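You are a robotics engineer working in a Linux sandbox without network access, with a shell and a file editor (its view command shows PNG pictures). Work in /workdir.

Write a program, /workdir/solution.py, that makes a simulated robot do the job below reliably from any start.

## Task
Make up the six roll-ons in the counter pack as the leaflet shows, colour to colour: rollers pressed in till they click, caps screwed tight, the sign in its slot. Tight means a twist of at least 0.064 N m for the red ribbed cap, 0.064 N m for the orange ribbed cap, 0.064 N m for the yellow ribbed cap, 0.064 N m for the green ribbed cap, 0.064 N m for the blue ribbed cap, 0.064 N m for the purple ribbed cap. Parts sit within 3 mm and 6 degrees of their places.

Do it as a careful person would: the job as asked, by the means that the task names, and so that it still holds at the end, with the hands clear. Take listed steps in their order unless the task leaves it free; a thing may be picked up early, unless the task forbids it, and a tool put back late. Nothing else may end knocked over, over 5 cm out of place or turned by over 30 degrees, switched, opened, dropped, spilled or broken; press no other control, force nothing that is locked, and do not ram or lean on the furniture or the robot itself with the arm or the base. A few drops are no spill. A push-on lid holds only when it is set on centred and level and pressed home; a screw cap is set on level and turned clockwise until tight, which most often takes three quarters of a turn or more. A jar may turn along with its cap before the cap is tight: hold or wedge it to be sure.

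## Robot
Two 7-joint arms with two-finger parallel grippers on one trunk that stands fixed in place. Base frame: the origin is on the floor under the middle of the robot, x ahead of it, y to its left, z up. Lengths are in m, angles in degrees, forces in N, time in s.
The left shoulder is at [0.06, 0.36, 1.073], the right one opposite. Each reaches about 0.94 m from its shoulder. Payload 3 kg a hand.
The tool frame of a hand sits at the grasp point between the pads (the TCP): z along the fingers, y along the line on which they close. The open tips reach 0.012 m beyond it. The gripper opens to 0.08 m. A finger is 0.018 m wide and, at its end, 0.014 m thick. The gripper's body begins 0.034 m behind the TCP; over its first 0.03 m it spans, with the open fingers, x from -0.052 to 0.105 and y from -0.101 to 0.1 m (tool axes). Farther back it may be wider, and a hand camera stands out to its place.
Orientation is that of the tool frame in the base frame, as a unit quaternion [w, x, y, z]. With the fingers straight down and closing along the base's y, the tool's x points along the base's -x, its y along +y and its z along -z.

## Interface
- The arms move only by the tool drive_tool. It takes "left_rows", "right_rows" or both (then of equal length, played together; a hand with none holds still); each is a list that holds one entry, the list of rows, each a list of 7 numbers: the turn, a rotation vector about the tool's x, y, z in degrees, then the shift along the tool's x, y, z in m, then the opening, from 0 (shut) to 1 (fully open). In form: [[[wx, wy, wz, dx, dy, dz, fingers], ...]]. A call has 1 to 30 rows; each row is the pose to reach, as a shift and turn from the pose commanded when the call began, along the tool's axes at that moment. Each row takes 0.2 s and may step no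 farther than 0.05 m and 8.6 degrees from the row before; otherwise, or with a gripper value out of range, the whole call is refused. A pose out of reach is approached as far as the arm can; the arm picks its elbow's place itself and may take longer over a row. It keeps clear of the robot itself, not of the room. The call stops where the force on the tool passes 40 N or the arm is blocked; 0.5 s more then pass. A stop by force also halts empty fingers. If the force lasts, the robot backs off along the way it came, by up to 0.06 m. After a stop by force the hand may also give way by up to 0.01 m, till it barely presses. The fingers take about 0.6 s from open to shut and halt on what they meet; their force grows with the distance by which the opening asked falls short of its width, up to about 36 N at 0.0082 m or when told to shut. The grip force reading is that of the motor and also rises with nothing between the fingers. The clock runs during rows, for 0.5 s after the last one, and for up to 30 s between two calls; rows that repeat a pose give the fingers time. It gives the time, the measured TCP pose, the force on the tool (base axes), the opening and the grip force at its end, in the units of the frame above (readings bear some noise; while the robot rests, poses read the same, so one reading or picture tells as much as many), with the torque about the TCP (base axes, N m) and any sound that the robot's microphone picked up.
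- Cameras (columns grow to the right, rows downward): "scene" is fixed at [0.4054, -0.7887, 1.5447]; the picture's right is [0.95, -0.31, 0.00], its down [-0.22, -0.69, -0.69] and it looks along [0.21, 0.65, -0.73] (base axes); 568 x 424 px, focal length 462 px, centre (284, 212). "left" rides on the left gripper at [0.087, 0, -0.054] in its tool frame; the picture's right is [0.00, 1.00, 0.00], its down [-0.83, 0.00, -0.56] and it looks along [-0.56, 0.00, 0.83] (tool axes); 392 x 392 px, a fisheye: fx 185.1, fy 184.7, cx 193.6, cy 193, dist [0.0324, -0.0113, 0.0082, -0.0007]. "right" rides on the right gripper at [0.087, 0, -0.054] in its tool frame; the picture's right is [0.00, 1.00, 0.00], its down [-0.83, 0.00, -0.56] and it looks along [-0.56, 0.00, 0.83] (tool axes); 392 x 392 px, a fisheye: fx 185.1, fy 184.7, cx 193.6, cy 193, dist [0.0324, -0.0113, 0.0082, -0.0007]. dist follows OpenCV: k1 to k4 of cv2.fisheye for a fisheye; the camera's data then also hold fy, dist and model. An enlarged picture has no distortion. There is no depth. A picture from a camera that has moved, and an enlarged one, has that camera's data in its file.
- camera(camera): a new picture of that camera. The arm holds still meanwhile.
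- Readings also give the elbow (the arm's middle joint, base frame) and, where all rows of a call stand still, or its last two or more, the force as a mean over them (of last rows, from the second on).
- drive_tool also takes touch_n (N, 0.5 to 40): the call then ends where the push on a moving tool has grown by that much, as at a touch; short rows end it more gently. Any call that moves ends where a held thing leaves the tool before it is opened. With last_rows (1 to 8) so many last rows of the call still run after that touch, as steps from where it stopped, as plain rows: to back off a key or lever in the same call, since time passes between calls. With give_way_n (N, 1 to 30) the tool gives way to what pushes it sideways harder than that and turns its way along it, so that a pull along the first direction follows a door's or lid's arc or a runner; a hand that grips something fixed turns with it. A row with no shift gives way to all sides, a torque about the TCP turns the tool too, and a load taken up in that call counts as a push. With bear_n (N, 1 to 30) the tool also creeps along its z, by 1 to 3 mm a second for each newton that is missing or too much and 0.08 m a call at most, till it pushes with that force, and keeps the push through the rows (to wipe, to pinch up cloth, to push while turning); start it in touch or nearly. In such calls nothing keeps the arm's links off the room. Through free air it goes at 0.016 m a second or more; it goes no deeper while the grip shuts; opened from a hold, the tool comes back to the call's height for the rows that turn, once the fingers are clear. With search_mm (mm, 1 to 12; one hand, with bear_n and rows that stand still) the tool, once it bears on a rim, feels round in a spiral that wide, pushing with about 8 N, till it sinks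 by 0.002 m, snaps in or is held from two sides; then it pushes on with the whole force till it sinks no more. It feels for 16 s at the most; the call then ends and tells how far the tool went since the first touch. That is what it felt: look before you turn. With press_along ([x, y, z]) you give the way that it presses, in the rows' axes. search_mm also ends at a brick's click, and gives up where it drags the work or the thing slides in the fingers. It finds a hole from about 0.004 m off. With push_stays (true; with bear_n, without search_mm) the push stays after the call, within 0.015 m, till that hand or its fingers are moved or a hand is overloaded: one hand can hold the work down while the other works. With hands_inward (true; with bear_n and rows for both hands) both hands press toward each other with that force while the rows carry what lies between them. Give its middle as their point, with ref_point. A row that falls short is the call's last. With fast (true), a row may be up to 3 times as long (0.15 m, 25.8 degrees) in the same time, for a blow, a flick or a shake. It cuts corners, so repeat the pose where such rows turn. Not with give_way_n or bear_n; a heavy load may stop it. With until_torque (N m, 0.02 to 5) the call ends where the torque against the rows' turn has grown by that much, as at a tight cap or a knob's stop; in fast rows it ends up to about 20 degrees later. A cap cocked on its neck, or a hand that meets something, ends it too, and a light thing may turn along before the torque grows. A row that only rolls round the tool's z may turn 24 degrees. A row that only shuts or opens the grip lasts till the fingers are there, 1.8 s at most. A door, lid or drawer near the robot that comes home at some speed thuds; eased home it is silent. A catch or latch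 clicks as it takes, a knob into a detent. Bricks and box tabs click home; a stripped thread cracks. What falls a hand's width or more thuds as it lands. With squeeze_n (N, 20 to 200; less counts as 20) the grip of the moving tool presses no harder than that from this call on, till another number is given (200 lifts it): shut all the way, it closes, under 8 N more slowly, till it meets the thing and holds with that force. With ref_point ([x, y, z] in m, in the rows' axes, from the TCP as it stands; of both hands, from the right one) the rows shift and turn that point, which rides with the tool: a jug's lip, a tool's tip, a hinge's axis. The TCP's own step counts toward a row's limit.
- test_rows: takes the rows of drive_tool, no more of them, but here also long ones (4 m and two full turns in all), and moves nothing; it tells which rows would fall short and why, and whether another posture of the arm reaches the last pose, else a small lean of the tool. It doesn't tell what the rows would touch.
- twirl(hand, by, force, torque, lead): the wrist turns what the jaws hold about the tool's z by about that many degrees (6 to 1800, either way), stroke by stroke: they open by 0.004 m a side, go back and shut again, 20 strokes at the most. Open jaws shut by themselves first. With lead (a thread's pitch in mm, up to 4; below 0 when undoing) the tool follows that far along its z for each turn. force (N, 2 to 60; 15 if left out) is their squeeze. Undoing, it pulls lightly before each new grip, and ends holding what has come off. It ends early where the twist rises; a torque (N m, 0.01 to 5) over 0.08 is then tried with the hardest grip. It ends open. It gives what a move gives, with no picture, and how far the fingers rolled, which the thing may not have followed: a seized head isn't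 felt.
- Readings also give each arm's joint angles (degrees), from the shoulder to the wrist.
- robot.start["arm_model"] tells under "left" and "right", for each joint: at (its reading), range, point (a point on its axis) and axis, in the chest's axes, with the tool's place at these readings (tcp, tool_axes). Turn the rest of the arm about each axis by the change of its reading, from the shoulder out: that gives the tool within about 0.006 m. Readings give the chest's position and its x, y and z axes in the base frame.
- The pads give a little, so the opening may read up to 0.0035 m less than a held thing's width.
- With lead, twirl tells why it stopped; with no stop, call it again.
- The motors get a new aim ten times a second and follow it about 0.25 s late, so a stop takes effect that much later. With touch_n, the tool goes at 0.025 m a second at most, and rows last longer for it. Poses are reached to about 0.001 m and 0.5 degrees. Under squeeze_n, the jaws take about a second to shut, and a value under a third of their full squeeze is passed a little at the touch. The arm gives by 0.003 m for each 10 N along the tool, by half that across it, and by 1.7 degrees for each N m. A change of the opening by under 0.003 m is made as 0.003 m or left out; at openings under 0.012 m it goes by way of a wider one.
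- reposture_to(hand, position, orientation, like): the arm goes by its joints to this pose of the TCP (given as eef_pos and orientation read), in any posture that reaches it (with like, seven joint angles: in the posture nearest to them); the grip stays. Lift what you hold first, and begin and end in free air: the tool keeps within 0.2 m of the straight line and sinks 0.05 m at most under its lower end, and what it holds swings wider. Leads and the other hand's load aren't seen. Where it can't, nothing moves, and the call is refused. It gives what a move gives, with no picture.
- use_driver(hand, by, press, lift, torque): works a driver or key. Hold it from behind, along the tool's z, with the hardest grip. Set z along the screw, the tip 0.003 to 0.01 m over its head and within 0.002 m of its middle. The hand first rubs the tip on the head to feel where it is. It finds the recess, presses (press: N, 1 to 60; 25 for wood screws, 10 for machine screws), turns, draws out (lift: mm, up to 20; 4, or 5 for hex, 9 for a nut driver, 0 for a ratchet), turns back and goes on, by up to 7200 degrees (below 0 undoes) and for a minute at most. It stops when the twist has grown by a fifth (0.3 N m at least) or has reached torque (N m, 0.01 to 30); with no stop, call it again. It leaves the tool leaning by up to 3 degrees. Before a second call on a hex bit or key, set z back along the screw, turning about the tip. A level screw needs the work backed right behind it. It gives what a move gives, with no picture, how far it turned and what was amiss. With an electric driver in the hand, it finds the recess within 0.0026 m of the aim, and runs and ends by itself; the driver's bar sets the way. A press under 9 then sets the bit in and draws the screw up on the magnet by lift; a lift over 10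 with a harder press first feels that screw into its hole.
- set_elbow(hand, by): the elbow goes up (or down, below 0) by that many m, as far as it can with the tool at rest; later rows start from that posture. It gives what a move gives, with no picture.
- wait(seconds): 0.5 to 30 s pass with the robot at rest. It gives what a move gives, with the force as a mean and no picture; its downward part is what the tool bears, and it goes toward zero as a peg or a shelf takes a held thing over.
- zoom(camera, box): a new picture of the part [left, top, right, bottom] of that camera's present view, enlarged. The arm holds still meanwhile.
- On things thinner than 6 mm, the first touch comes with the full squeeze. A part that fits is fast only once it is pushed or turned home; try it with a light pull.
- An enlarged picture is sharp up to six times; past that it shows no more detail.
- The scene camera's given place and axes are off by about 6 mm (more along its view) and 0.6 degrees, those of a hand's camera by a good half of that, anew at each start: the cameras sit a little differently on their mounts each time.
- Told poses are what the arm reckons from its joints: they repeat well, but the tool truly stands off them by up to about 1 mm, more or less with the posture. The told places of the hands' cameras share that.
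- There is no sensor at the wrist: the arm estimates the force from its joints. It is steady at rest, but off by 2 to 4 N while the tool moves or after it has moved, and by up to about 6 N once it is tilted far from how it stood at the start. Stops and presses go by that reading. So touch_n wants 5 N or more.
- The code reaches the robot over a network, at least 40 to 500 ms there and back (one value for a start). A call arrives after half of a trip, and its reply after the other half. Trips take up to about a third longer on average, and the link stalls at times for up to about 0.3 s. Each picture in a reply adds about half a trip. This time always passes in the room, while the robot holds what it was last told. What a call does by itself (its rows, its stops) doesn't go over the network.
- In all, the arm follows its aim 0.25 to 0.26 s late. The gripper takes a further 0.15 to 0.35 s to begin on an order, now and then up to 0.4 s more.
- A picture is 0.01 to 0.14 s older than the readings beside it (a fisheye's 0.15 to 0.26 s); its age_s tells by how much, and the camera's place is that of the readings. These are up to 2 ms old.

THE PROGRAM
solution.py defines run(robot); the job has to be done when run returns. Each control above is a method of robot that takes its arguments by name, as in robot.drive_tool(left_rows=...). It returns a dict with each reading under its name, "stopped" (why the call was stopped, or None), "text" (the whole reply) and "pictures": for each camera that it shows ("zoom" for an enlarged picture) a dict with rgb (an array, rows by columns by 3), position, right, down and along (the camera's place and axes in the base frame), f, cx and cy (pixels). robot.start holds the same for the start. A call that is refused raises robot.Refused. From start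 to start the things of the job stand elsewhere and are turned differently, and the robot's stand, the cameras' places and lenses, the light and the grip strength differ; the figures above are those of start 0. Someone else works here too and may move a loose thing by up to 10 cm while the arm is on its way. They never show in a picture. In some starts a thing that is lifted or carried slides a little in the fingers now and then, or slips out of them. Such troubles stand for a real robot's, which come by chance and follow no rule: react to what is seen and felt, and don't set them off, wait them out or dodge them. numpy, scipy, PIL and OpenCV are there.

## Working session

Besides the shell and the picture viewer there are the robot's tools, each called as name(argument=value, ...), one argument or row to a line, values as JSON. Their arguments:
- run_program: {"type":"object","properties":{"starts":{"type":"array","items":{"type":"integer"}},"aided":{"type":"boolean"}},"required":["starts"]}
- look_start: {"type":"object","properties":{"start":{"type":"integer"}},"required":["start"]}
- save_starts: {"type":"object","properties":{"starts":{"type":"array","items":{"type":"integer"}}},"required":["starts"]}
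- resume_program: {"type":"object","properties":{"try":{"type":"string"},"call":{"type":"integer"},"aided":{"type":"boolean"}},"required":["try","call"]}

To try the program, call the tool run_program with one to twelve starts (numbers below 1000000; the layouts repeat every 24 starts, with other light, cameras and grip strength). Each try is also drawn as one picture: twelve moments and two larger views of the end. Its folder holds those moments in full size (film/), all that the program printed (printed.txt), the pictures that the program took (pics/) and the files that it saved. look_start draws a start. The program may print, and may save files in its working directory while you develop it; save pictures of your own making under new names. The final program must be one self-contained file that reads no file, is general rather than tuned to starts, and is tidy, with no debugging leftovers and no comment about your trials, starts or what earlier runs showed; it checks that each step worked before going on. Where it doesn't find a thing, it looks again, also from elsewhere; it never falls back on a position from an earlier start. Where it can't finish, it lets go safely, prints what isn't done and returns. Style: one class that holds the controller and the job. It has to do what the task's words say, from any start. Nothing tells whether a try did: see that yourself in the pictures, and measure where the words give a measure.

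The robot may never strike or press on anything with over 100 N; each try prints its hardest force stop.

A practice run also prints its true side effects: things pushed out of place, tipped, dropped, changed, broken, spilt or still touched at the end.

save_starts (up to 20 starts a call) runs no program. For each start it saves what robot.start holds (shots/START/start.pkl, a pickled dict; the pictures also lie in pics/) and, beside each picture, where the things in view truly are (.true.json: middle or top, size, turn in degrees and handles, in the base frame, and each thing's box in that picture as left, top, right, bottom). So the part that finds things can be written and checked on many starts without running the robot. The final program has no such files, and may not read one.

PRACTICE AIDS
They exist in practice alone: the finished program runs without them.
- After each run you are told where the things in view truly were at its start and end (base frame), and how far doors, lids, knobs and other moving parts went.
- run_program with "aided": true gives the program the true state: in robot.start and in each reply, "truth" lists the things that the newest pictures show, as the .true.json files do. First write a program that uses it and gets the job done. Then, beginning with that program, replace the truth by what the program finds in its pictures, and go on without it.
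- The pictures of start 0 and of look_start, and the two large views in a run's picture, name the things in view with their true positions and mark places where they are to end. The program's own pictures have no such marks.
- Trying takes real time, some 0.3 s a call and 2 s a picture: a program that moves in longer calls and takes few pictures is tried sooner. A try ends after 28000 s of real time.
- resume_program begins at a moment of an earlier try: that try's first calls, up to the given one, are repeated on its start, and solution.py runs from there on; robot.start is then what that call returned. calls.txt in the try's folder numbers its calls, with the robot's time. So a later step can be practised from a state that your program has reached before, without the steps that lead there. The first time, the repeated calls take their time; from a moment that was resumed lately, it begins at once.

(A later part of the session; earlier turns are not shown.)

```bash
cd /workdir
sed -n 520,760p src/4_job.py
```

```text
        return self.pose(hand).place[2] - goal.place[2]

    def over_hole(self, hand, hole, height):
        """The upright pose of the hand over a hole, at the yaw that it has."""
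        return Record(place=placed(self.room.pack, HOLES[hole]) * (1 - UP) + height * UP,
                      axes=tool_axes(attitude(hand, self.aim[hand])[1]))

    def feel_top(self, hand, kind, hole):
        """Brings the shut fingertips down on a part in the pack. Returns how far it stands proud of its seat."""
        goal = self.over_hole(hand, hole, TOP[kind] + FINGERTIP)
        self.arrive(hand, at_least(goal, ABOVE_PARTS))
        self.grip(hand, 0)
        self.touch(hand, shifted(goal, -6 * MM * UP), 6)
        proud = self.pose(hand).place[2] - goal.place[2]
        if proud < -3 * MM:
            self.forget(kind, hole)
            raise RuntimeError(f"there is no {kind} at the {COLOURS[hole]} hole")
        return proud

    def press_plug(self, hand, hole):
        """Presses a plug in till it clicks, or is felt to be home already."""
        for force in (25, 30):
            if "snap" in (self.bear(hand, force, 10).get("heard") or ""):
                return
        if self.feel_top(hand, "plug", hole) > 1.6 * MM:
            raise RuntimeError(f"the plug does not click into the {COLOURS[hole]} bottle")

    def twist_cap(self, hand, hole, force, proud):
        """One stroke on a cap. Returns whether it ran to its end.

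        The press keeps the bottle from turning along, up to a twist that grows with it.
        """
        start = self.over_hole(hand, hole, SEAT["cap"] + TWIST_GRIP + proud)
        start.axes = tool_axes(easy_yaw(hand, start) + STROKE / 2)
        self.width[hand] = 0.037
        self.go(hand, Record(place=self.aim[hand].place, axes=start.axes))
        self.arrive(hand, start, 0.01)
        cap = Record(kind="cap", colour=hole, centre=TWIST_GRIP * UP, axis=-UP)
        self.close_on(hand, cap, *OPENINGS["cap"]["direct"])
        start = self.aim[hand]
        try:
            return not self.bear(hand, force, 7, [Record(place=start.place, axes=start.axes @ turn("z", angle))
                                                  for angle in np.linspace(0, STROKE, 23)])["stopped"]
        finally:
            self.release(hand, 8 * MM, rock=True)

    def screw_cap(self, hand, hole, proud):
        """Runs a cap down, and gives it a hard last stroke once it is felt to be on its seat."""
        self.rise(hand, ABOVE_PARTS)
        for force in (12, 15, 20, 20):
            for height in np.arange(np.clip(proud, MM, 6 * MM), 0.5 * MM, -2 * MM):
                self.twist_cap(hand, hole, force, height)
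            self.withdraw(hand, ABOVE_PARTS)
            before, proud = proud, self.feel_top(hand, "cap", hole)
            self.rise(hand, ABOVE_PARTS)
            if proud < (2.2 if before - proud < 0.4 * MM else 1.2) * MM:
                is_tight = any(self.twist_cap(hand, hole, hard, max(proud, 0)) for hard in (30, 28, 26))
                self.withdraw(hand, ABOVE_PARTS)
                if is_tight:
                    return
        raise RuntimeError(f"the {COLOURS[hole]} cap does not run down")

    def secure(self, kind, hole):
        """Makes sure that a part is there, and presses or screws it home."""
        spot = placed(self.room.pack, HOLES[hole])
        hands = [hand for hand in SIDE if reach(hand, spot) < EASY_REACH + 0.012]
        hand = min(hands or ["left"], key=lambda hand: np.linalg.norm(self.aim[hand].place - spot))
        self.take_turn(hand)
        self.hover(hand, lambda: self.over_hole(hand, hole, TOP[kind]))
        proud = self.feel_top(hand, kind, hole)
        if kind == "plug":
            self.press_plug(hand, hole)
        elif kind == "cap":
            self.screw_cap(hand, hole, proud)
        self.fast.append((kind, hole))
        self.rise(hand, ABOVE_PARTS + 0.01)

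    def make_room(self, parts, merit):
        """Moves a neighbour or a tray, if that gives a grasp with a better merit."""
        room, options = self.room, []
        for part in parts:
            hole = self.hole_for(part)
            for other in room.parts:
                if other is not part and part_distance(other, part.centre) < 0.04:
                    rest = Record(**{**vars(room), "parts": [one for one in room.parts if one is not other]})
                    after = best_grasp(part, hole, rest)
                    for fetch in [grasp for hand in SIDE for grasp in grasps(hand, other, room, ["fetch"])[:1]]:
                        options += [(min(after.merit, fetch.merit), fetch, None)] if after else []
            index = [other is part for other in room.parts].index(True)
            for side, tray in room.trays.items():
                if box_distance(local(tray, part.centre)[:2], TRAY_HALF) < 0.12:
                    for shift in tray_shifts(room, side):
                        slid = after_slide(room, side, shift)
                        after = best_grasp(slid.parts[index], hole, slid)
                        options += [(after.merit - 1, side, shift)] if after else []
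        gain, thing, shift = max(options, key=lambda option: option[0], default=(-np.inf, None, None))
        if gain <= merit + 0.5:
            return False
        if shift is not None:
            self.slide_tray(thing, shift)
            return True
        other = self.attempt(self.inspect, thing)
        fetch = grasps(thing.hand, other, self.room, ["fetch"])
        if fetch:
            self.attempt(self.pick, fetch[0])
            self.set_down(thing.hand)
        return True

    def advance(self, kind):
        """Puts in the handiest part of a kind, or makes one handier."""
        parts = sorted((part for part in self.room.parts if part.kind == kind), key=lambda part: part.centre[0])
        if not parts:  # They may have dropped into their places, which secure() will tell.
            self.done += [(kind, hole) for hole in range(6) if (kind, hole) not in self.done]
            return
        grasp = None
        for fetch, part in product((False, True), parts):
            option = best_grasp(part, self.hole_for(part), self.room, fetch)
            if option and (grasp is None or option.merit > grasp.merit):
                grasp = option
            if grasp and grasp.merit > -1:
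                break
        if (grasp is None or grasp.merit < -2.5) and self.make_room(parts, grasp.merit if grasp else -99):
            return
        if grasp is None:
            raise RuntimeError(f"there is no way to grasp a {kind}")
        part = self.attempt(self.inspect, grasp)
        grasp = best_grasp(part, self.hole_for(part), self.room)
        if grasp is None:
            return
        way = self.attempt(self.pick, grasp)
        if way == "fetch":
            self.set_down(grasp.hand)
        else:
            self.put_in(self.hand_over(grasp.hand) if way == "hand over" else grasp.hand, self.hole_for(part))

    def take_sign(self):
        if self.room.sign is None:
            raise RuntimeError("the sign was not found")
        if sign_grasp(self.room) is None:
            for shift in tray_shifts(self.room, "left"):
                if sign_grasp(after_slide(self.room, "left", shift)):
                    self.slide_tray("left", shift)
                    return
        room, shots = self.room, []
        self.take_turn("left")
        along, facing = room.sign.axes.T[:2]
        views = [view for view in viewpoints("left", room.sign.place, (0.3,), (45, 60), obstacles(room))
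                 if abs(view.back @ facing) > 0.5]
        for view in max(permutations(views, 2), key=lambda pair: (pair[0].back - pair[1].back) @ along, default=[]):
            self.travel("left", view.pose, FULL_OPENING, linger=8)
            shots.append(self.look("left", room.sign.place, 0.1))
        room.sign, quality = fit_sign(room.sign, shots, SIGN_PLAY)
        held = sign_grasp(room)
        if quality < 0.5 or held is None:
            raise RuntimeError("the sign is not where it can be taken")
        back = -held.pose.axes[:, 2]
        self.travel("left", shifted(held.pose, 0.04 * back), 0.016)
        self.arrive("left", shifted(held.pose, 0.035 * back))
        if self.touch("left", held.pose) > 4 * MM:
            raise RuntimeError("the fingers met the sign's edge")
        self.close_on("left", held, 0.7, 5)
        self.go("left", held.home, 2 * MM)
        self.go("left", shifted(held.home, 0.03 * UP), 3 * MM)
        room.sign = None

    def slot_sign(self):
        """Feels for the slot with one corner, draws that to the slot's end, levels the sign and lowers it."""
        held = self.held["left"]

        def pose(along, across, depth, slant):
            return sign_setting(held, self.room.pack, along * MM, across * MM, depth * MM, slant)

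        def enters(across, overlap):
            self.arrive("left", pose(-5, across, -5, SIGN_SLANT))
            if self.touch("left", pose(-5, across, 9, SIGN_SLANT), 5) > 4 * MM:
                return False
            self.go("left", pose(overlap, across, 9, SIGN_SLANT), 2 * MM)
            for slant in (8, 5, 2.5, 0):
                self.touch("left", pose(overlap, across, 9, slant))
            return self.touch("left", pose(overlap - 0.5, across, 24, 0)) < 7 * MM

        for overlap in (2, 4):
            for across in (0, 0.7, -0.7, 1.4, -1.4):
                self.hover("left", lambda: pose(0, 0, -20, 0))
                if enters(across, overlap):
                    self.release("left", 6 * MM)
                    self.sign_in, self.room.sign = True, slotted_sign(self.room.pack)
                    self.rise("left", 0.92)
                    return
        raise RuntimeError("the sign does not go in")

    def advance_job(self):
        """Does the next step. Returns False if there is none."""
        loose = [entry for entry in self.done if entry not in self.fast]
        missing = [kind for kind in SHAPES for hole in range(6) if (kind, hole) not in self.done]
        if self.sign_in:
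            return False
        if self.held["left"]:
            self.slot_sign()
        else:
            self.bring_pack_near()
            self.secure(*loose[0]) if loose else self.advance(missing[0]) if missing else self.take_sign()
        return True

    def undone(self):
        parts = [f"{COLOURS[hole]} {kind}" for kind in SHAPES for hole in range(6) if (kind, hole) not in self.fast]
        return parts + ["sign"] * (not self.sign_in or self.room.sign is None)

    def run(self):
        while self.steps_left > 0:
            try:
                self.free_hands()
                self.survey()
                while self.steps_left > 0 and self.advance_job():
                    self.steps_left -= 1
                if self.sign_in:
                    self.survey()
                    self.return_trays()
                break
            except (RuntimeError, self.robot.Refused) as setback:
                print(f"Setback: {setback}.")
                self.steps_left -= 4
        for _ in range(3):
            try:
                self.free_hands()
                break
            except (RuntimeError, self.robot.Refused) as setback:
                print(f"Setback: {setback}.")
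        print(f"Not done: {', '.join(self.undone())}." if self.undone() else "Done.")


def run(robot):
    Job(robot).run()
```

run_program(
  starts=[49,50,51,55,56,58,61,62,64,66,68,71],
  aided=true,
)

```text
start 49: the program ran to its end; ended at 4149 s after 1782 calls; force stops 0; side effects: none; picture: runs/052_start49/film.png
truly, at the start (base frame, m): counter pack middle [0.8, 0.139, 0.755], turned 72.0 degrees; red slim bottle middle [0.913, 0.488, 0.772], turned 129.0 degrees; orange slim bottle middle [0.596, 0.434, 0.772], turned -155.0 degrees; yellow slim bottle middle [0.626, 0.351, 0.756], turned 2.0 degrees; green slim bottle middle [0.655, 0.413, 0.778], turned 123.0 degrees; blue slim bottle middle [0.739, 0.335, 0.778], turned 81.0 degrees; purple slim bottle middle [0.659, 0.374, 0.778], turned -56.0 degrees; black sign middle [0.851, 0.435, 0.805], turned -90.0 degrees; roller plug middle [0.83, -0.224, 0.753], turned 71.0 degrees; red ribbed cap middle [0.586, -0.045, 0.75], turned -110.0 degrees; roller plug middle [0.678, -0.29, 0.753], turned 4.0 degrees; orange ribbed cap middle [0.805, -0.084, 0.757], turned -175.0 degrees; roller plug middle [0.693, -0.075, 0.753], turned 91.0 degrees; yellow ribbed cap middle [0.764, -0.213, 0.757], turned 180.0 degrees; roller plug middle [0.907, -0.247, 0.747], turned 5.0 degrees; green ribbed cap middle [0.762, -0.324, 0.75], turned -58.0 degrees
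truly, at the end (base frame, m): counter pack middle [0.67, 0.078, 0.755], turned 72.0 degrees; red slim bottle middle [0.638, 0.023, 0.778], turned 126.0 degrees; orange slim bottle middle [0.656, 0.082, 0.778], turned 98.0 degrees; yellow slim bottle middle [0.674, 0.142, 0.778], turned 17.0 degrees; green slim bottle middle [0.685, 0.008, 0.778], turned 58.0 degrees; blue slim bottle middle [0.704, 0.067, 0.778], turned -63.0 degrees; purple slim bottle middle [0.722, 0.126, 0.778], turned 160.0 degrees; black sign middle [0.623, 0.093, 0.807], turned 72.0 degrees; roller plug middle [0.685, 0.008, 0.813], turned 26.0 degrees; red ribbed cap middle [0.638, 0.023, 0.814], turned 22.0 degrees; roller plug middle [0.638, 0.023, 0.813], turned 26.0 degrees; orange ribbed cap middle [0.656, 0.082, 0.814], turned -39.0 degrees; roller plug middle [0.704, 0.067, 0.813], turned 148.0 degrees; yellow ribbed cap middle [0.674, 0.142, 0.814], turned -2.0 degrees; green ribbed cap middle [0.685, 0.008, 0.814], turned 16.0 degrees; roller plug middle [0.722, 0.126, 0.813], turned 48.0 degrees
Done.
END 1782 calls t 4148.8 cpu 188 done 18 fast 18 sign True

start 50: the program ran to its end; ended at 3874 s after 2061 calls; force stops 0; side effects: none; picture: runs/052_start50/film.png
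truly, at the start (base frame, m): counter pack middle [0.72, 0.092, 0.755], turned -76.0 degrees; red slim bottle middle [0.589, 0.484, 0.778], turned -121.0 degrees; orange slim bottle middle [0.62, 0.289, 0.778], turned 27.0 degrees; yellow slim bottle middle [0.771, 0.531, 0.756], turned 103.0 degrees; green slim bottle middle [0.624, 0.357, 0.778], turned -88.0 degrees; blue slim bottle middle [0.767, 0.337, 0.778], turned 40.0 degrees; purple slim bottle middle [0.61, 0.333, 0.765], turned -25.0 degrees; black sign middle [0.788, 0.433, 0.805], turned -78.0 degrees; roller plug middle [0.802, -0.264, 0.753], turned 101.0 degrees; red ribbed cap middle [0.725, -0.197, 0.757], turned 12.0 degrees; roller plug middle [0.607, -0.386, 0.747], turned -172.0 degrees; orange ribbed cap middle [0.679, -0.334, 0.757], turned -146.0 degrees; roller plug middle [0.825, -0.321, 0.753], turned -178.0 degrees; yellow ribbed cap middle [0.923, -0.166, 0.75], turned -151.0 degrees; roller plug middle [0.595, -0.127, 0.753], turned -177.0 degrees; green ribbed cap middle [0.545, -0.244, 0.75], turned -126.0 degrees
truly, at the end (base frame, m): counter pack middle [0.661, 0.055, 0.755], turned -76.0 degrees; red slim bottle middle [0.659, 0.119, 0.778], turned 129.0 degrees; orange slim bottle middle [0.675, 0.059, 0.778], turned -117.0 degrees; yellow slim bottle middle [0.69, -0.001, 0.778], turned 72.0 degrees; green slim bottle middle [0.611, 0.106, 0.778], turned 107.0 degrees; blue slim bottle middle [0.626, 0.046, 0.778], turned 70.0 degrees; purple slim bottle middle [0.642, -0.014, 0.778], turned 168.0 degrees; black sign middle [0.71, 0.068, 0.807], turned -76.0 degrees; roller plug middle [0.69, -0.001, 0.813], turned -7.0 degrees; red ribbed cap middle [0.659, 0.119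, 0.814], turned -3.0 degrees; roller plug middle [0.642, -0.014, 0.813], turned -168.0 degrees; orange ribbed cap middle [0.675, 0.059, 0.814], turned -8.0 degrees; roller plug middle [0.659, 0.119, 0.813], turned 44.0 degrees; yellow ribbed cap middle [0.69, -0.001, 0.814], turned 16.0 degrees; roller plug middle [0.611, 0.106, 0.813], turned 16.0 degrees; green ribbed cap middle [0.611, 0.106, 0.814], turned -38.0 degrees
Setback: the grip on the plug reads 0.0 mm.
Done.
END 2061 calls t 3874.0 cpu 316 done 18 fast 18 sign True

start 51: the program ran to its end; ended at 4009 s after 2066 calls; force stops 0; side effects: none; picture: runs/052_start51/film.png
truly, at the start (base frame, m): counter pack middle [0.729, 0.082, 0.755], turned -102.0 degrees; red slim bottle middle [0.804, 0.493, 0.778], turned -17.0 degrees; orange slim bottle middle [0.834, 0.337, 0.778], turned 11.0 degrees; green slim bottle middle [0.833, 0.553, 0.756], turned -84.0 degrees; blue slim bottle middle [0.717, 0.249, 0.772], turned 171.0 degrees; purple slim bottle middle [0.766, 0.3, 0.782], turned 27.0 degrees; black sign middle [0.841, 0.436, 0.805], turned -84.0 degrees; roller plug middle [0.602, -0.258, 0.747], turned -52.0 degrees; red ribbed cap middle [0.927, -0.361, 0.75], turned -5.0 degrees; roller plug middle [0.753, -0.114, 0.753], turned -138.0 degrees; orange ribbed cap middle [0.79, -0.206, 0.757], turned -102.0 degrees; roller plug middle [0.665, -0.315, 0.753], turned 12.0 degrees; yellow ribbed cap middle [0.719, -0.065, 0.75], turned 34.0 degrees; roller plug middle [0.819, -0.124, 0.753], turned -79.0 degrees; green ribbed cap middle [0.651, -0.135, 0.757], turned -151.0 degrees; roller plug middle [0.913, -0.226, 0.747], turned -75.0 degrees
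truly, at the end (base frame, m): counter pack middle [0.659, 0.058, 0.755], turned -103.0 degrees; red slim bottle middle [0.686, 0.116, 0.778], turned -179.0 degrees; orange slim bottle middle [0.673, 0.054, 0.778], turned 166.0 degrees; yellow slim bottle middle [0.659, -0.006, 0.778], turned 37.0 degrees; green slim bottle middle [0.637, 0.127, 0.778], turned -87.0 degrees; blue slim bottle middle [0.624, 0.066, 0.778], turned -10.0 degrees; purple slim bottle middle [0.61, 0.005, 0.778], turned 26.0 degrees; black sign middle [0.707, 0.047, 0.807], turned -102.0 degrees; roller plug middle [0.637, 0.127, 0.813], turned 28.0 degrees; red ribbed cap middle [0.686, 0.116, 0.814], turned 54.0 degrees; roller plug middle [0.624, 0.066, 0.813], turned -157.0 degrees; orange ribbed cap middle [0.673, 0.054, 0.814], turned 18.0 degrees; roller plug middle [0.673, 0.054, 0.813], turned -32.0 degrees; yellow ribbed cap middle [0.659, -0.006, 0.814], turned -47.0 degrees; green ribbed cap middle [0.637, 0.127, 0.814], turned -33.0 degrees; blue ribbed cap middle [0.624, 0.066, 0.814], turned -2.0 degrees
Setback: the grip on the bottle reads 0.0 mm.
Setback: the plug has moved.
Done.
END 2066 calls t 4009.2 cpu 362 done 18 fast 18 sign True

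start 55: the program ran to its end; ended at 3744 s after 1890 calls; force stops 0; side effects: none; picture: runs/052_start55/film.png
truly, at the start (base frame, m): counter pack middle [0.731, 0.075, 0.755], turned -16.0 degrees; red slim bottle middle [0.874, 0.338, 0.75], turned -85.0 degrees; orange slim bottle middle [0.863, 0.441, 0.772], turned 31.0 degrees; yellow slim bottle middle [0.738, 0.256, 0.772], turned 34.0 degrees; green slim bottle middle [0.597, 0.32, 0.756], turned -77.0 degrees; blue slim bottle middle [0.73, 0.346, 0.778], turned 6.0 degrees; purple slim bottle middle [0.587, 0.397, 0.778], turned -87.0 degrees; black sign middle [0.779, 0.439, 0.805], turned -87.0 degrees; roller plug middle [0.685, -0.374, 0.747], turned -36.0 degrees; red ribbed cap middle [0.714, -0.317, 0.756], turned 46.0 degrees; roller plug middle [0.732, -0.166, 0.753], turned 166.0 degrees; orange ribbed cap middle [0.581, -0.222, 0.757], turned -2.0 degrees; roller plug middle [0.749, -0.316, 0.753], turned 156.0 degrees; yellow ribbed cap middle [0.594, -0.115, 0.756], turned 26.0 degrees; roller plug middle [0.606, -0.21, 0.753], turned 178.0 degrees; green ribbed cap middle [0.641, -0.334, 0.757], turned -174.0 degrees
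truly, at the end (base frame, m): counter pack middle [0.665, 0.048, 0.755], turned -18.0 degrees; red slim bottle middle [0.61, 0.08, 0.778], turned 102.0 degrees; orange slim bottle middle [0.669, 0.061, 0.778], turned 134.0 degrees; yellow slim bottle middle [0.728, 0.042, 0.778], turned -107.0 degrees; green slim bottle middle [0.595, 0.032, 0.778], turned 151.0 degrees; blue slim bottle middle [0.654, 0.013, 0.778], turned -19.0 degrees; purple slim bottle middle [0.713, -0.005, 0.778], turned -45.0 degrees; black sign middle [0.68, 0.095, 0.807], turned -18.0 degrees; roller plug middle [0.61, 0.08, 0.813], turned 2.0 degrees; red ribbed cap middle [0.61, 0.08, 0.814], turned 10.0 degrees; roller plug middle [0.713, -0.005, 0.813], turned 2.0 degrees; orange ribbed cap middle [0.669, 0.061, 0.814], turned 17.0 degrees; roller plug middle [0.595, 0.032, 0.813], turned -6.0 degrees; yellow ribbed cap middle [0.728, 0.042, 0.814], turned 16.0 degrees; roller plug middle [0.654, 0.013, 0.813], turned -49.0 degrees; green ribbed cap middle [0.595, 0.032, 0.814], turned 3.0 degrees
Setback: the plug slipped out of the fingers.
Setback: the cap slipped out of the fingers.
Done.
END 1890 calls t 3743.7 cpu 228 done 18 fast 18 sign True

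start 56: the program ran to its end; ended at 1351 s after 799 calls; force stops 0; side effects: none; picture: runs/052_start56/film.png
truly, at the start (base frame, m): counter pack middle [0.726, 0.095, 0.755], turned -66.0 degrees; red slim bottle middle [0.73, 0.559, 0.778], turned 108.0 degrees; orange slim bottle middle [0.756, 0.458, 0.778], turned -100.0 degrees; yellow slim bottle middle [0.616, 0.56, 0.778], turned 18.0 degrees; green slim bottle middle [0.557, 0.392, 0.756], turned -7.0 degrees; blue slim bottle middle [0.872, 0.435, 0.75], turned 80.0 degrees; purple slim bottle middle [0.801, 0.55, 0.778], turned 159.0 degrees; black sign middle [0.786, 0.441, 0.805], turned -98.0 degrees; roller plug middle [0.689, -0.29, 0.753], turned -94.0 degrees; red ribbed cap middle [0.807, -0.267, 0.757], turned 114.0 degrees; roller plug middle [0.563, -0.337, 0.747], turned 69.0 degrees; orange ribbed cap middle [0.659, -0.077, 0.757], turned -162.0 degrees; roller plug middle [0.544, -0.209, 0.747], turned -143.0 degrees; yellow ribbed cap middle [0.784, -0.085, 0.757], turned -91.0 degrees; roller plug middle [0.593, -0.17, 0.753], turned -64.0 degrees; green ribbed cap middle [0.719, -0.326, 0.75], turned -171.0 degrees
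truly, at the end (base frame, m): counter pack middle [0.655, 0.081, 0.755], turned -66.0 degrees; red slim bottle middle [0.643, 0.143, 0.778], turned -42.0 degrees; orange slim bottle middle [0.668, 0.087, 0.778], turned 80.0 degrees; yellow slim bottle middle [0.693, 0.03, 0.778], turned -133.0 degrees; green slim bottle middle [0.597, 0.123, 0.778], turned 5.0 degrees; blue slim bottle middle [0.962, 0.417, 0.75], turned 83.0 degrees; purple slim bottle middle [0.648, 0.009, 0.778], turned -176.0 degrees; black sign middle [0.697, 0.452, 0.805], turned -98.0 degrees; roller plug middle [0.689, -0.29, 0.753], turned -94.0 degrees; red ribbed cap middle [0.807, -0.267, 0.757], turned 114.0 degrees; roller plug middle [0.563, -0.337, 0.747], turned 69.0 degrees; orange ribbed cap middle [0.659, -0.077, 0.757], turned -162.0 degrees; roller plug middle [0.544, -0.209, 0.747], turned -143.0 degrees; yellow ribbed cap middle [0.784, -0.085, 0.757], turned -91.0 degrees; roller plug middle [0.593, -0.17, 0.753], turned -64.0 degrees; green ribbed cap middle [0.719, -0.326, 0.75], turned -171.0 degrees
Setback: the bottle has moved.
Setback: there is no way to grasp a bottle.
Setback: there is no way to grasp a bottle.
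Setback: there is no way to grasp a bottle.
Setback: there is no way to grasp a bottle.
Setback: there is no way to grasp a bottle.
Trace too many setbacks
END 799 calls t 1349.1 cpu 212 done 5 fast 5 sign False

start 58: the program ran to its end; ended at 4062 s after 2164 calls; force stops 0; side effects: none; picture: runs/052_start58/film.png
truly, at the start (base frame, m): counter pack middle [0.825, 0.099, 0.755], turned -3.0 degrees; red slim bottle middle [0.652, 0.274, 0.756], turned 89.0 degrees; orange slim bottle middle [0.654, 0.443, 0.778], turned 147.0 degrees; yellow slim bottle middle [0.654, 0.319, 0.778], turned -130.0 degrees; green slim bottle middle [0.813, 0.28, 0.778], turned -87.0 degrees; blue slim bottle middle [0.804, 0.375, 0.778], turned -156.0 degrees; purple slim bottle middle [0.595, 0.317, 0.772], turned -178.0 degrees; black sign middle [0.851, 0.335, 0.805], turned -90.0 degrees; roller plug middle [0.914, -0.226, 0.747], turned -156.0 degrees; red ribbed cap middle [0.781, -0.327, 0.756], turned 51.0 degrees; roller plug middle [0.827, -0.202, 0.753], turned -22.0 degrees; orange ribbed cap middle [0.702, -0.2, 0.757], turned 117.0 degrees; roller plug middle [0.637, -0.447, 0.747], turned -103.0 degrees; yellow ribbed cap middle [0.639, -0.228, 0.756], turned 71.0 degrees; roller plug middle [0.918, -0.316, 0.747], turned -161.0 degrees; green ribbed cap middle [0.699, -0.409, 0.757], turned 89.0 degrees
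truly, at the end (base frame, m): counter pack middle [0.67, 0.027, 0.755], turned -5.0 degrees; red slim bottle middle [0.609, 0.046, 0.778], turned -11.0 degrees; orange slim bottle middle [0.671, 0.041, 0.778], turned 8.0 degrees; yellow slim bottle middle [0.733, 0.035, 0.778], turned -84.0 degrees; green slim bottle middle [0.605, -0.004, 0.778], turned 10.0 degrees; blue slim bottle middle [0.667, -0.009, 0.778], turned -115.0 degrees; purple slim bottle middle [0.729, -0.014, 0.778], turned 39.0 degrees; black sign middle [0.675, 0.077, 0.807], turned -5.0 degrees; red ribbed cap middle [0.609, 0.046, 0.814], turned 30.0 degrees; orange ribbed cap middle [0.671, 0.041, 0.814], turned 169.0 degrees; roller plug middle [0.605, -0.004, 0.813], turned -172.0 degrees; yellow ribbed cap middle [0.733, 0.035, 0.814], turned -18.0 degrees; green ribbed cap middle [0.605, -0.004, 0.814], turned -19.0 degrees; roller plug middle [0.729, -0.014, 0.813], turned -9.0 degrees; blue ribbed cap middle [0.667, -0.009, 0.814], turned -30.0 degrees; roller plug middle [0.667, -0.009, 0.813], turned 13.0 degrees
!  sight pack err [ 0.3 -0.7] -0.3 moved [-0.3  0. ] 0.1 HELD bottle [-0.6  0.5 16.8] tilt 1 (est 0)
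!  sight pack err [ 0.  -0.2] -0.2 moved [-1.7  0.6] -0.0 HELD bottle [-1.   0.5 16.9] tilt 1 (est 1)
!  sight pack err [-0.2 -0.6] 0.0 moved [-0.8  0.4] -0.3 HELD bottle [-1.9  0.4 15.4] tilt 2 (est 0)
Setback: the bottle does not go in.
Setback: the plug has moved.
Setback: the grip on the cap reads 0.0 mm.
Setback: the right hand did not get there (stopped in row 5 (right hand): the held thing left the tool; the commanded pose is now the measured one).
Setback: the cap slipped out of the fingers.
Done.
END 2164 calls t 4061.6 cpu 271 done 18 fast 18 sign True

start 61: the program ran to its end; ended at 4206 s after 1791 calls; force stops 0; side effects: none; picture: runs/052_start61/film.png
truly, at the start (base frame, m): counter pack middle [0.652, -0.034, 0.755], turned -54.0 degrees; red slim bottle middle [0.755, 0.107, 0.75], turned 178.0 degrees; orange slim bottle middle [0.796, 0.394, 0.778], turned -103.0 degrees; yellow slim bottle middle [0.659, 0.429, 0.772], turned -35.0 degrees; green slim bottle middle [0.619, 0.272, 0.778], turned 63.0 degrees; blue slim bottle middle [0.849, 0.299, 0.778], turned 84.0 degrees; purple slim bottle middle [0.84, 0.217, 0.778], turned -42.0 degrees; black sign middle [0.816, 0.281, 0.805], turned -89.0 degrees; roller plug middle [0.766, -0.556, 0.747], turned -101.0 degrees; red ribbed cap middle [0.743, -0.212, 0.756], turned -156.0 degrees; roller plug middle [0.568, -0.334, 0.753], turned -19.0 degrees; orange ribbed cap middle [0.731, -0.275, 0.757], turned 27.0 degrees; roller plug middle [0.827, -0.184, 0.749], turned -4.0 degrees; yellow ribbed cap middle [0.598, -0.364, 0.757], turned 10.0 degrees; roller plug middle [0.859, -0.458, 0.747], turned 77.0 degrees; green ribbed cap middle [0.819, -0.372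, 0.756], turned 176.0 degrees
truly, at the end (base frame, m): counter pack middle [0.653, -0.037, 0.755], turned -53.0 degrees; red slim bottle middle [0.626, 0.021, 0.778], turned 102.0 degrees; orange slim bottle middle [0.664, -0.028, 0.778], turned -176.0 degrees; yellow slim bottle middle [0.702, -0.078, 0.778], turned 134.0 degrees; green slim bottle middle [0.587, -0.009, 0.778], turned -12.0 degrees; blue slim bottle middle [0.624, -0.059, 0.778], turned 96.0 degrees; purple slim bottle middle [0.662, -0.109, 0.778], turned 93.0 degrees; black sign middle [0.694, -0.007, 0.807], turned -53.0 degrees; roller plug middle [0.702, -0.078, 0.813], turned -146.0 degrees; red ribbed cap middle [0.626, 0.021, 0.814], turned -14.0 degrees; roller plug middle [0.626, 0.021, 0.813], turned -119.0 degrees; orange ribbed cap middle [0.664, -0.028, 0.814], turned -77.0 degrees; yellow ribbed cap middle [0.702, -0.078, 0.814], turned -106.0 degrees; green ribbed cap middle [0.587, -0.009, 0.814], turned 10.0 degrees; roller plug middle [0.662, -0.109, 0.813], turned -176.0 degrees; blue ribbed cap middle [0.624, -0.059, 0.814], turned -140.0 degrees
Done.
END 1791 calls t 4205.3 cpu 227 done 18 fast 18 sign True

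start 62: the program ran to its end; ended at 3754 s after 1847 calls; force stops 0; side effects: none; picture: runs/052_start62/film.png
truly, at the start (base frame, m): counter pack middle [0.661, 0.105, 0.755], turned 30.0 degrees; red slim bottle middle [0.818, 0.301, 0.772], turned -51.0 degrees; orange slim bottle middle [0.653, 0.446, 0.778], turned 108.0 degrees; yellow slim bottle middle [0.544, 0.462, 0.75], turned 88.0 degrees; blue slim bottle middle [0.854, 0.409, 0.778], turned 34.0 degrees; purple slim bottle middle [0.647, 0.531, 0.778], turned 113.0 degrees; black sign middle [0.821, 0.461, 0.805], turned -90.0 degrees; roller plug middle [0.6, -0.22, 0.753], turned 21.0 degrees; red ribbed cap middle [0.814, -0.153, 0.757], turned 135.0 degrees; roller plug middle [0.71, -0.073, 0.753], turned -19.0 degrees; orange ribbed cap middle [0.642, -0.333, 0.75], turned -30.0 degrees; roller plug middle [0.615, -0.026, 0.747], turned 160.0 degrees; yellow ribbed cap middle [0.832, -0.319, 0.751], turned -96.0 degrees; roller plug middle [0.691, -0.284, 0.753], turned 37.0 degrees; green ribbed cap middle [0.6, -0.162, 0.757], turned -98.0 degrees; roller plug middle [0.83, -0.08, 0.753], turned 154.0 degrees
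truly, at the end (base frame, m): counter pack middle [0.638, 0.081, 0.755], turned 27.0 degrees; red slim bottle middle [0.577, 0.065, 0.778], turned 133.0 degrees; orange slim bottle middle [0.632, 0.093, 0.778], turned 136.0 degrees; yellow slim bottle middle [0.688, 0.122, 0.778], turned -167.0 degrees; green slim bottle middle [0.599, 0.021, 0.778], turned -140.0 degrees; blue slim bottle middle [0.654, 0.049, 0.778], turned -145.0 degrees; purple slim bottle middle [0.71, 0.077, 0.778], turned 54.0 degrees; black sign middle [0.616, 0.126, 0.807], turned 27.0 degrees; roller plug middle [0.654, 0.049, 0.813], turned 0.0 degrees; red ribbed cap middle [0.577, 0.065, 0.814], turned -16.0 degrees; roller plug middle [0.577, 0.065, 0.813], turned 16.0 degrees; orange ribbed cap middle [0.632, 0.093, 0.814], turned -118.0 degrees; roller plug middle [0.632, 0.093, 0.813], turned -11.0 degrees; yellow ribbed cap middle [0.688, 0.122, 0.814], turned 26.0 degrees; roller plug middle [0.71, 0.077, 0.813], turned 19.0 degrees; green ribbed cap middle [0.599, 0.021, 0.814], turned 79.0 degrees
Done.
END 1847 calls t 3754.0 cpu 233 done 18 fast 18 sign True

start 64: the program ran to its end; ended at 4266 s after 2202 calls; force stops 0; side effects: none; picture: runs/052_start64/film.png
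truly, at the start (base frame, m): counter pack middle [0.673, 0.116, 0.755], turned -93.0 degrees; red slim bottle middle [0.749, 0.421, 0.778], turned 1.0 degrees; orange slim bottle middle [0.547, 0.319, 0.772], turned 99.0 degrees; yellow slim bottle middle [0.608, 0.497, 0.766], turned -35.0 degrees; green slim bottle middle [0.681, 0.338, 0.778], turned 5.0 degrees; blue slim bottle middle [0.701, 0.257, 0.75], turned -6.0 degrees; purple slim bottle middle [0.716, 0.579, 0.757], turned -17.0 degrees; black sign middle [0.801, 0.435, 0.805], turned -90.0 degrees; roller plug middle [0.548, -0.21, 0.747], turned -133.0 degrees; red ribbed cap middle [0.774, -0.32, 0.75], turned 162.0 degrees; roller plug middle [0.86, -0.093, 0.747], turned 146.0 degrees; orange ribbed cap middle [0.583, -0.17, 0.757], turned 7.0 degrees; roller plug middle [0.763, -0.202, 0.753], turned 109.0 degrees; yellow ribbed cap middle [0.785, -0.271, 0.757], turned 62.0 degrees; roller plug middle [0.81, -0.109, 0.753], turned 82.0 degrees; green ribbed cap middle [0.556, -0.031, 0.75], turned -131.0 degrees
truly, at the end (base frame, m): counter pack middle [0.615, 0.096, 0.755], turned -94.0 degrees; red slim bottle middle [0.633, 0.157, 0.778], turned 178.0 degrees; orange slim bottle middle [0.629, 0.095, 0.778], turned -45.0 degrees; yellow slim bottle middle [0.625, 0.033, 0.778], turned 168.0 degrees; green slim bottle middle [0.583, 0.161, 0.778], turned -160.0 degrees; blue slim bottle middle [0.579, 0.098, 0.778], turned -85.0 degrees; purple slim bottle middle [0.575, 0.037, 0.778], turned -144.0 degrees; black sign middle [0.664, 0.093, 0.807], turned -94.0 degrees; roller plug middle [0.579, 0.098, 0.813], turned 19.0 degrees; red ribbed cap middle [0.633, 0.157, 0.814],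 turned 113.0 degrees; orange ribbed cap middle [0.629, 0.095, 0.814], turned -128.0 degrees; roller plug middle [0.575, 0.037, 0.813], turned -10.0 degrees; yellow ribbed cap middle [0.625, 0.033, 0.814], turned 136.0 degrees; green ribbed cap middle [0.583, 0.161, 0.814], turned 2.0 degrees; roller plug middle [0.629, 0.095, 0.813], turned 87.0 degrees; blue ribbed cap middle [0.579, 0.098, 0.814], turned 23.0 degrees
Setback: the bottle slipped out of the fingers.
Setback: the plug has moved.
Setback: the cap slipped out of the fingers.
Setback: the cap slipped out of the fingers.
Setback: the cap slipped out of the fingers.
Setback: the cap slipped out of the fingers.
Done.
END 2202 calls t 4266.3 cpu 334 done 18 fast 18 sign True

start 66: the program ran to its end; ended at 4215 s after 2018 calls; force stops 1, the hardest at 40 N; side effects: none; picture: runs/052_start66/film.png
truly, at the start (base frame, m): counter pack middle [0.762, 0.035, 0.755], turned 22.0 degrees; red slim bottle middle [0.647, 0.302, 0.778], turned 116.0 degrees; orange slim bottle middle [0.635, 0.192, 0.772], turned -84.0 degrees; yellow slim bottle middle [0.826, 0.417, 0.756], turned 0.0 degrees; green slim bottle middle [0.829, 0.166, 0.75], turned 178.0 degrees; blue slim bottle middle [0.907, 0.237, 0.772], turned 108.0 degrees; purple slim bottle middle [0.749, 0.5, 0.75], turned 1.0 degrees; black sign middle [0.851, 0.335, 0.805], turned -90.0 degrees; roller plug middle [0.833, -0.299, 0.753], turned -178.0 degrees; red ribbed cap middle [0.846, -0.174, 0.757], turned -96.0 degrees; roller plug middle [0.799, -0.325, 0.753], turned -40.0 degrees; orange ribbed cap middle [0.838, -0.264, 0.757], turned 32.0 degrees; roller plug middle [0.638, -0.196, 0.753], turned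 -126.0 degrees; yellow ribbed cap middle [0.801, -0.375, 0.757], turned 76.0 degrees; roller plug middle [0.716, -0.423, 0.747], turned -15.0 degrees; green ribbed cap middle [0.637, -0.259, 0.757], turned -151.0 degrees
truly, at the end (base frame, m): counter pack middle [0.699, 0.047, 0.755], turned 22.0 degrees; red slim bottle middle [0.636, 0.038, 0.778], turned -35.0 degrees; orange slim bottle middle [0.694, 0.06, 0.778], turned 134.0 degrees; yellow slim bottle middle [0.751, 0.083, 0.778], turned -77.0 degrees; green slim bottle middle [0.654, -0.009, 0.778], turned 149.0 degrees; blue slim bottle middle [0.713, 0.014, 0.778], turned 55.0 degrees; purple slim bottle middle [0.77, 0.037, 0.778], turned 147.0 degrees; black sign middle [0.68, 0.094, 0.807], turned 22.0 degrees; red ribbed cap middle [0.636, 0.038, 0.814], turned 77.0 degrees; orange ribbed cap middle [0.694, 0.06, 0.814], turned 22.0 degrees; roller plug middle [0.77, 0.037, 0.813], turned -18.0 degrees; yellow ribbed cap middle [0.751, 0.083, 0.814], turned 140.0 degrees; roller plug middle [0.636, 0.038, 0.813], turned 56.0 degrees; green ribbed cap middle [0.654, -0.009, 0.814], turned 178.0 degrees; roller plug middle [0.654, -0.009, 0.813], turned -155.0 degrees; blue ribbed cap middle [0.713, 0.014, 0.814], turned -102.0 degrees
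Setback: the grip on the bottle reads 0.0 mm.
!  sight pack err [-0.9  0.8] -0.1 moved [0.2 0.1] -0.0 HELD bottle [-0.1 -1.1  4.6] tilt 0 (est 0)
Setback: the plug slipped out of the fingers.
Done.
END 2018 calls t 4214.4 cpu 230 done 18 fast 18 sign True

start 68: the program ran to its end; ended at 3324 s after 1659 calls; force stops 1, the hardest at 40 N; side effects: none; picture: runs/052_start68/film.png
truly, at the start (base frame, m): counter pack middle [0.732, 0.029, 0.755], turned -66.0 degrees; red slim bottle middle [0.582, 0.256, 0.778], turned 130.0 degrees; orange slim bottle middle [0.87, 0.292, 0.75], turned 91.0 degrees; yellow slim bottle middle [0.82, 0.381, 0.782], turned -104.0 degrees; green slim bottle middle [0.749, 0.285, 0.778], turned 93.0 degrees; blue slim bottle middle [0.693, 0.433, 0.778], turned -129.0 degrees; purple slim bottle middle [0.594, 0.193, 0.782], turned 131.0 degrees; black sign middle [0.78, 0.322, 0.805], turned -90.0 degrees; roller plug middle [0.7, -0.508, 0.747], turned -162.0 degrees; red ribbed cap middle [0.771, -0.225, 0.757], turned -80.0 degrees; roller plug middle [0.545, -0.285, 0.747], turned 142.0 degrees; orange ribbed cap middle [0.806, -0.42, 0.757], turned 73.0 degrees; roller plug middle [0.707, -0.221, 0.753], turned -160.0 degrees; yellow ribbed cap middle [0.649, -0.423, 0.756], turned 147.0 degrees; roller plug middle [0.868, -0.335, 0.747], turned 41.0 degrees; green ribbed cap middle [0.724, -0.263, 0.757], turned 15.0 degrees
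truly, at the end (base frame, m): counter pack middle [0.64, 0.031, 0.755], turned -65.0 degrees; red slim bottle middle [0.627, 0.093, 0.778], turned 23.0 degrees; orange slim bottle middle [0.652, 0.037, 0.778], turned -76.0 degrees; yellow slim bottle middle [0.678, -0.02, 0.778], turned -114.0 degrees; green slim bottle middle [0.58, 0.073, 0.778], turned 150.0 degrees; blue slim bottle middle [0.607, 0.016, 0.778], turned -145.0 degrees; purple slim bottle middle [0.633, -0.04, 0.778], turned 141.0 degrees; black sign middle [0.684, 0.051, 0.807], turned -66.0 degrees; roller plug middle [0.678, -0.02, 0.813], turned -103.0 degrees; red ribbed cap middle [0.627, 0.093, 0.814], turned -42.0 degrees; roller plug middle [0.633, -0.04, 0.813], turned -14.0 degrees; orange ribbed cap middle [0.652, 0.037, 0.814], turned -42.0 degrees; roller plug middle [0.607, 0.016, 0.813], turned -7.0 degrees; yellow ribbed cap middle [0.678, -0.02, 0.814], turned -16.0 degrees; roller plug middle [0.58, 0.073, 0.813], turned 171.0 degrees; green ribbed cap middle [0.58, 0.073, 0.814], turned 18.0 degrees
Setback: the fingertips met nothing.
Done.
END 1659 calls t 3323.6 cpu 157 done 18 fast 18 sign True

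start 71: the program ran to its end; ended at 2630 s after 1375 calls; force stops 0; side effects: ro cap orange on the floor; ro roller on the floor; picture: runs/052_start71/film.png
truly, at the start (base frame, m): counter pack middle [0.73, 0.037, 0.755], turned -2.0 degrees; red slim bottle middle [0.768, 0.367, 0.778], turned 143.0 degrees; orange slim bottle middle [0.884, 0.402, 0.75], turned -90.0 degrees; yellow slim bottle middle [0.776, 0.238, 0.772], turned 54.0 degrees; green slim bottle middle [0.769, 0.433, 0.778], turned 145.0 degrees; blue slim bottle middle [0.684, 0.445, 0.778], turned 111.0 degrees; purple slim bottle middle [0.593, 0.269, 0.778], turned 116.0 degrees; black sign middle [0.801, 0.385, 0.805], turned -90.0 degrees; roller plug middle [0.74, -0.08, 0.747], turned 1.0 degrees; red ribbed cap middle [0.794, -0.211, 0.757], turned -100.0 degrees; roller plug middle [0.798, -0.07, 0.747], turned -123.0 degrees; orange ribbed cap middle [0.542, -0.141, 0.75], turned -97.0 degrees; roller plug middle [0.609, -0.223, 0.753], turned -9.0 degrees; yellow ribbed cap middle [0.57, -0.066, 0.75], turned 44.0 degrees; roller plug middle [0.582, -0.286, 0.753], turned -62.0 degrees; green ribbed cap middle [0.829, -0.252, 0.757], turned 3.0 degrees
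truly, at the end (base frame, m): counter pack middle [0.658, 0.028, 0.755], turned -3.0 degrees; red slim bottle middle [0.597, 0.045, 0.778], turned -176.0 degrees; orange slim bottle middle [0.658, 0.042, 0.778], turned 141.0 degrees; yellow slim bottle middle [0.72, 0.039, 0.778], turned 84.0 degrees; green slim bottle middle [0.594, -0.005, 0.778], turned -175.0 degrees; blue slim bottle middle [0.656, -0.008, 0.778], turned -59.0 degrees; purple slim bottle middle [0.718, -0.011, 0.778], turned 153.0 degrees; black sign middle [0.801, 0.386, 0.805], turned -90.0 degrees; roller plug middle [0.656, -0.008, 0.813], turned 11.0 degrees; red ribbed cap middle [0.794, -0.211, 0.757], turned -100.0 degrees; orange ribbed cap middle [0.219, -0.109, 0.011], turned 166.0 degrees; roller plug middle [0.658, 0.042, 0.813], turned -15.0 degrees; yellow ribbed cap middle [0.57, -0.066, 0.75], turned 44.0 degrees; roller plug middle [0.718, -0.011, 0.813], turned -11.0 degrees; green ribbed cap middle [0.829, -0.252, 0.757], turned 3.0 degrees; roller plug middle [0.541, -0.715, 0.007], turned 6.0 degrees
Setback: the bottle slipped out of the fingers.
Setback: the plug slipped out of the fingers.
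Setback: there is no plug at the red hole.
Setback: there is no plug at the red hole.
Setback: there is no plug at the red hole.
Setback: there is no plug at the red hole.
Setback: there is no plug at the red hole.
Setback: there is no plug at the red hole.
Trace too many setbacks
END 1375 calls t 2629.4 cpu 253 done 11 fast 11 sign False
```

```bash
cd /workdir; cat dev/lg.sh; grep -n -i "setback\|slip\|came along\|clings\|moved" runs/052_start71/log.txt | grep -v "sight pack" | head -30; wc -l runs/052_start71/log.txt runs/052_start56/log.txt
```

```text
#!/bin/bash
# lg.sh run from to : compact log between call numbers
python3 - "$@" <<'P'
import sys,re,glob
run,a,b=sys.argv[1],int(sys.argv[2]),int(sys.argv[3]); n=0; skip=sys.argv[4] if len(sys.argv)>4 else 'presence'
for l in open((glob.glob(f'/workdir/runs/{run}') or glob.glob(f'/workdir/runs/{run}*'))[0]+'/log.txt'):
    m=re.search(r'\[(\d+)[\] ]',l[:16])
    if m: n=int(m.group(1))
    if a<=n<=b and not re.search(skip,l): print(re.sub(r' F\[.*?\]| c\d+ q\S+(?=\])| mount.*','',l.rstrip())[:200])
P
34:Setback: the bottle slipped out of the fingers.
146:Setback: the plug slipped out of the fingers.
255:Setback: there is no plug at the red hole.
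263:Setback: there is no plug at the red hole.
271:Setback: there is no plug at the red hole.
279:Setback: there is no plug at the red hole.
287:Setback: there is no plug at the red hole.
295:Setback: there is no plug at the red hole.
297:Trace too many setbacks
  298 runs/052_start71/log.txt
  125 runs/052_start56/log.txt
  423 total
```

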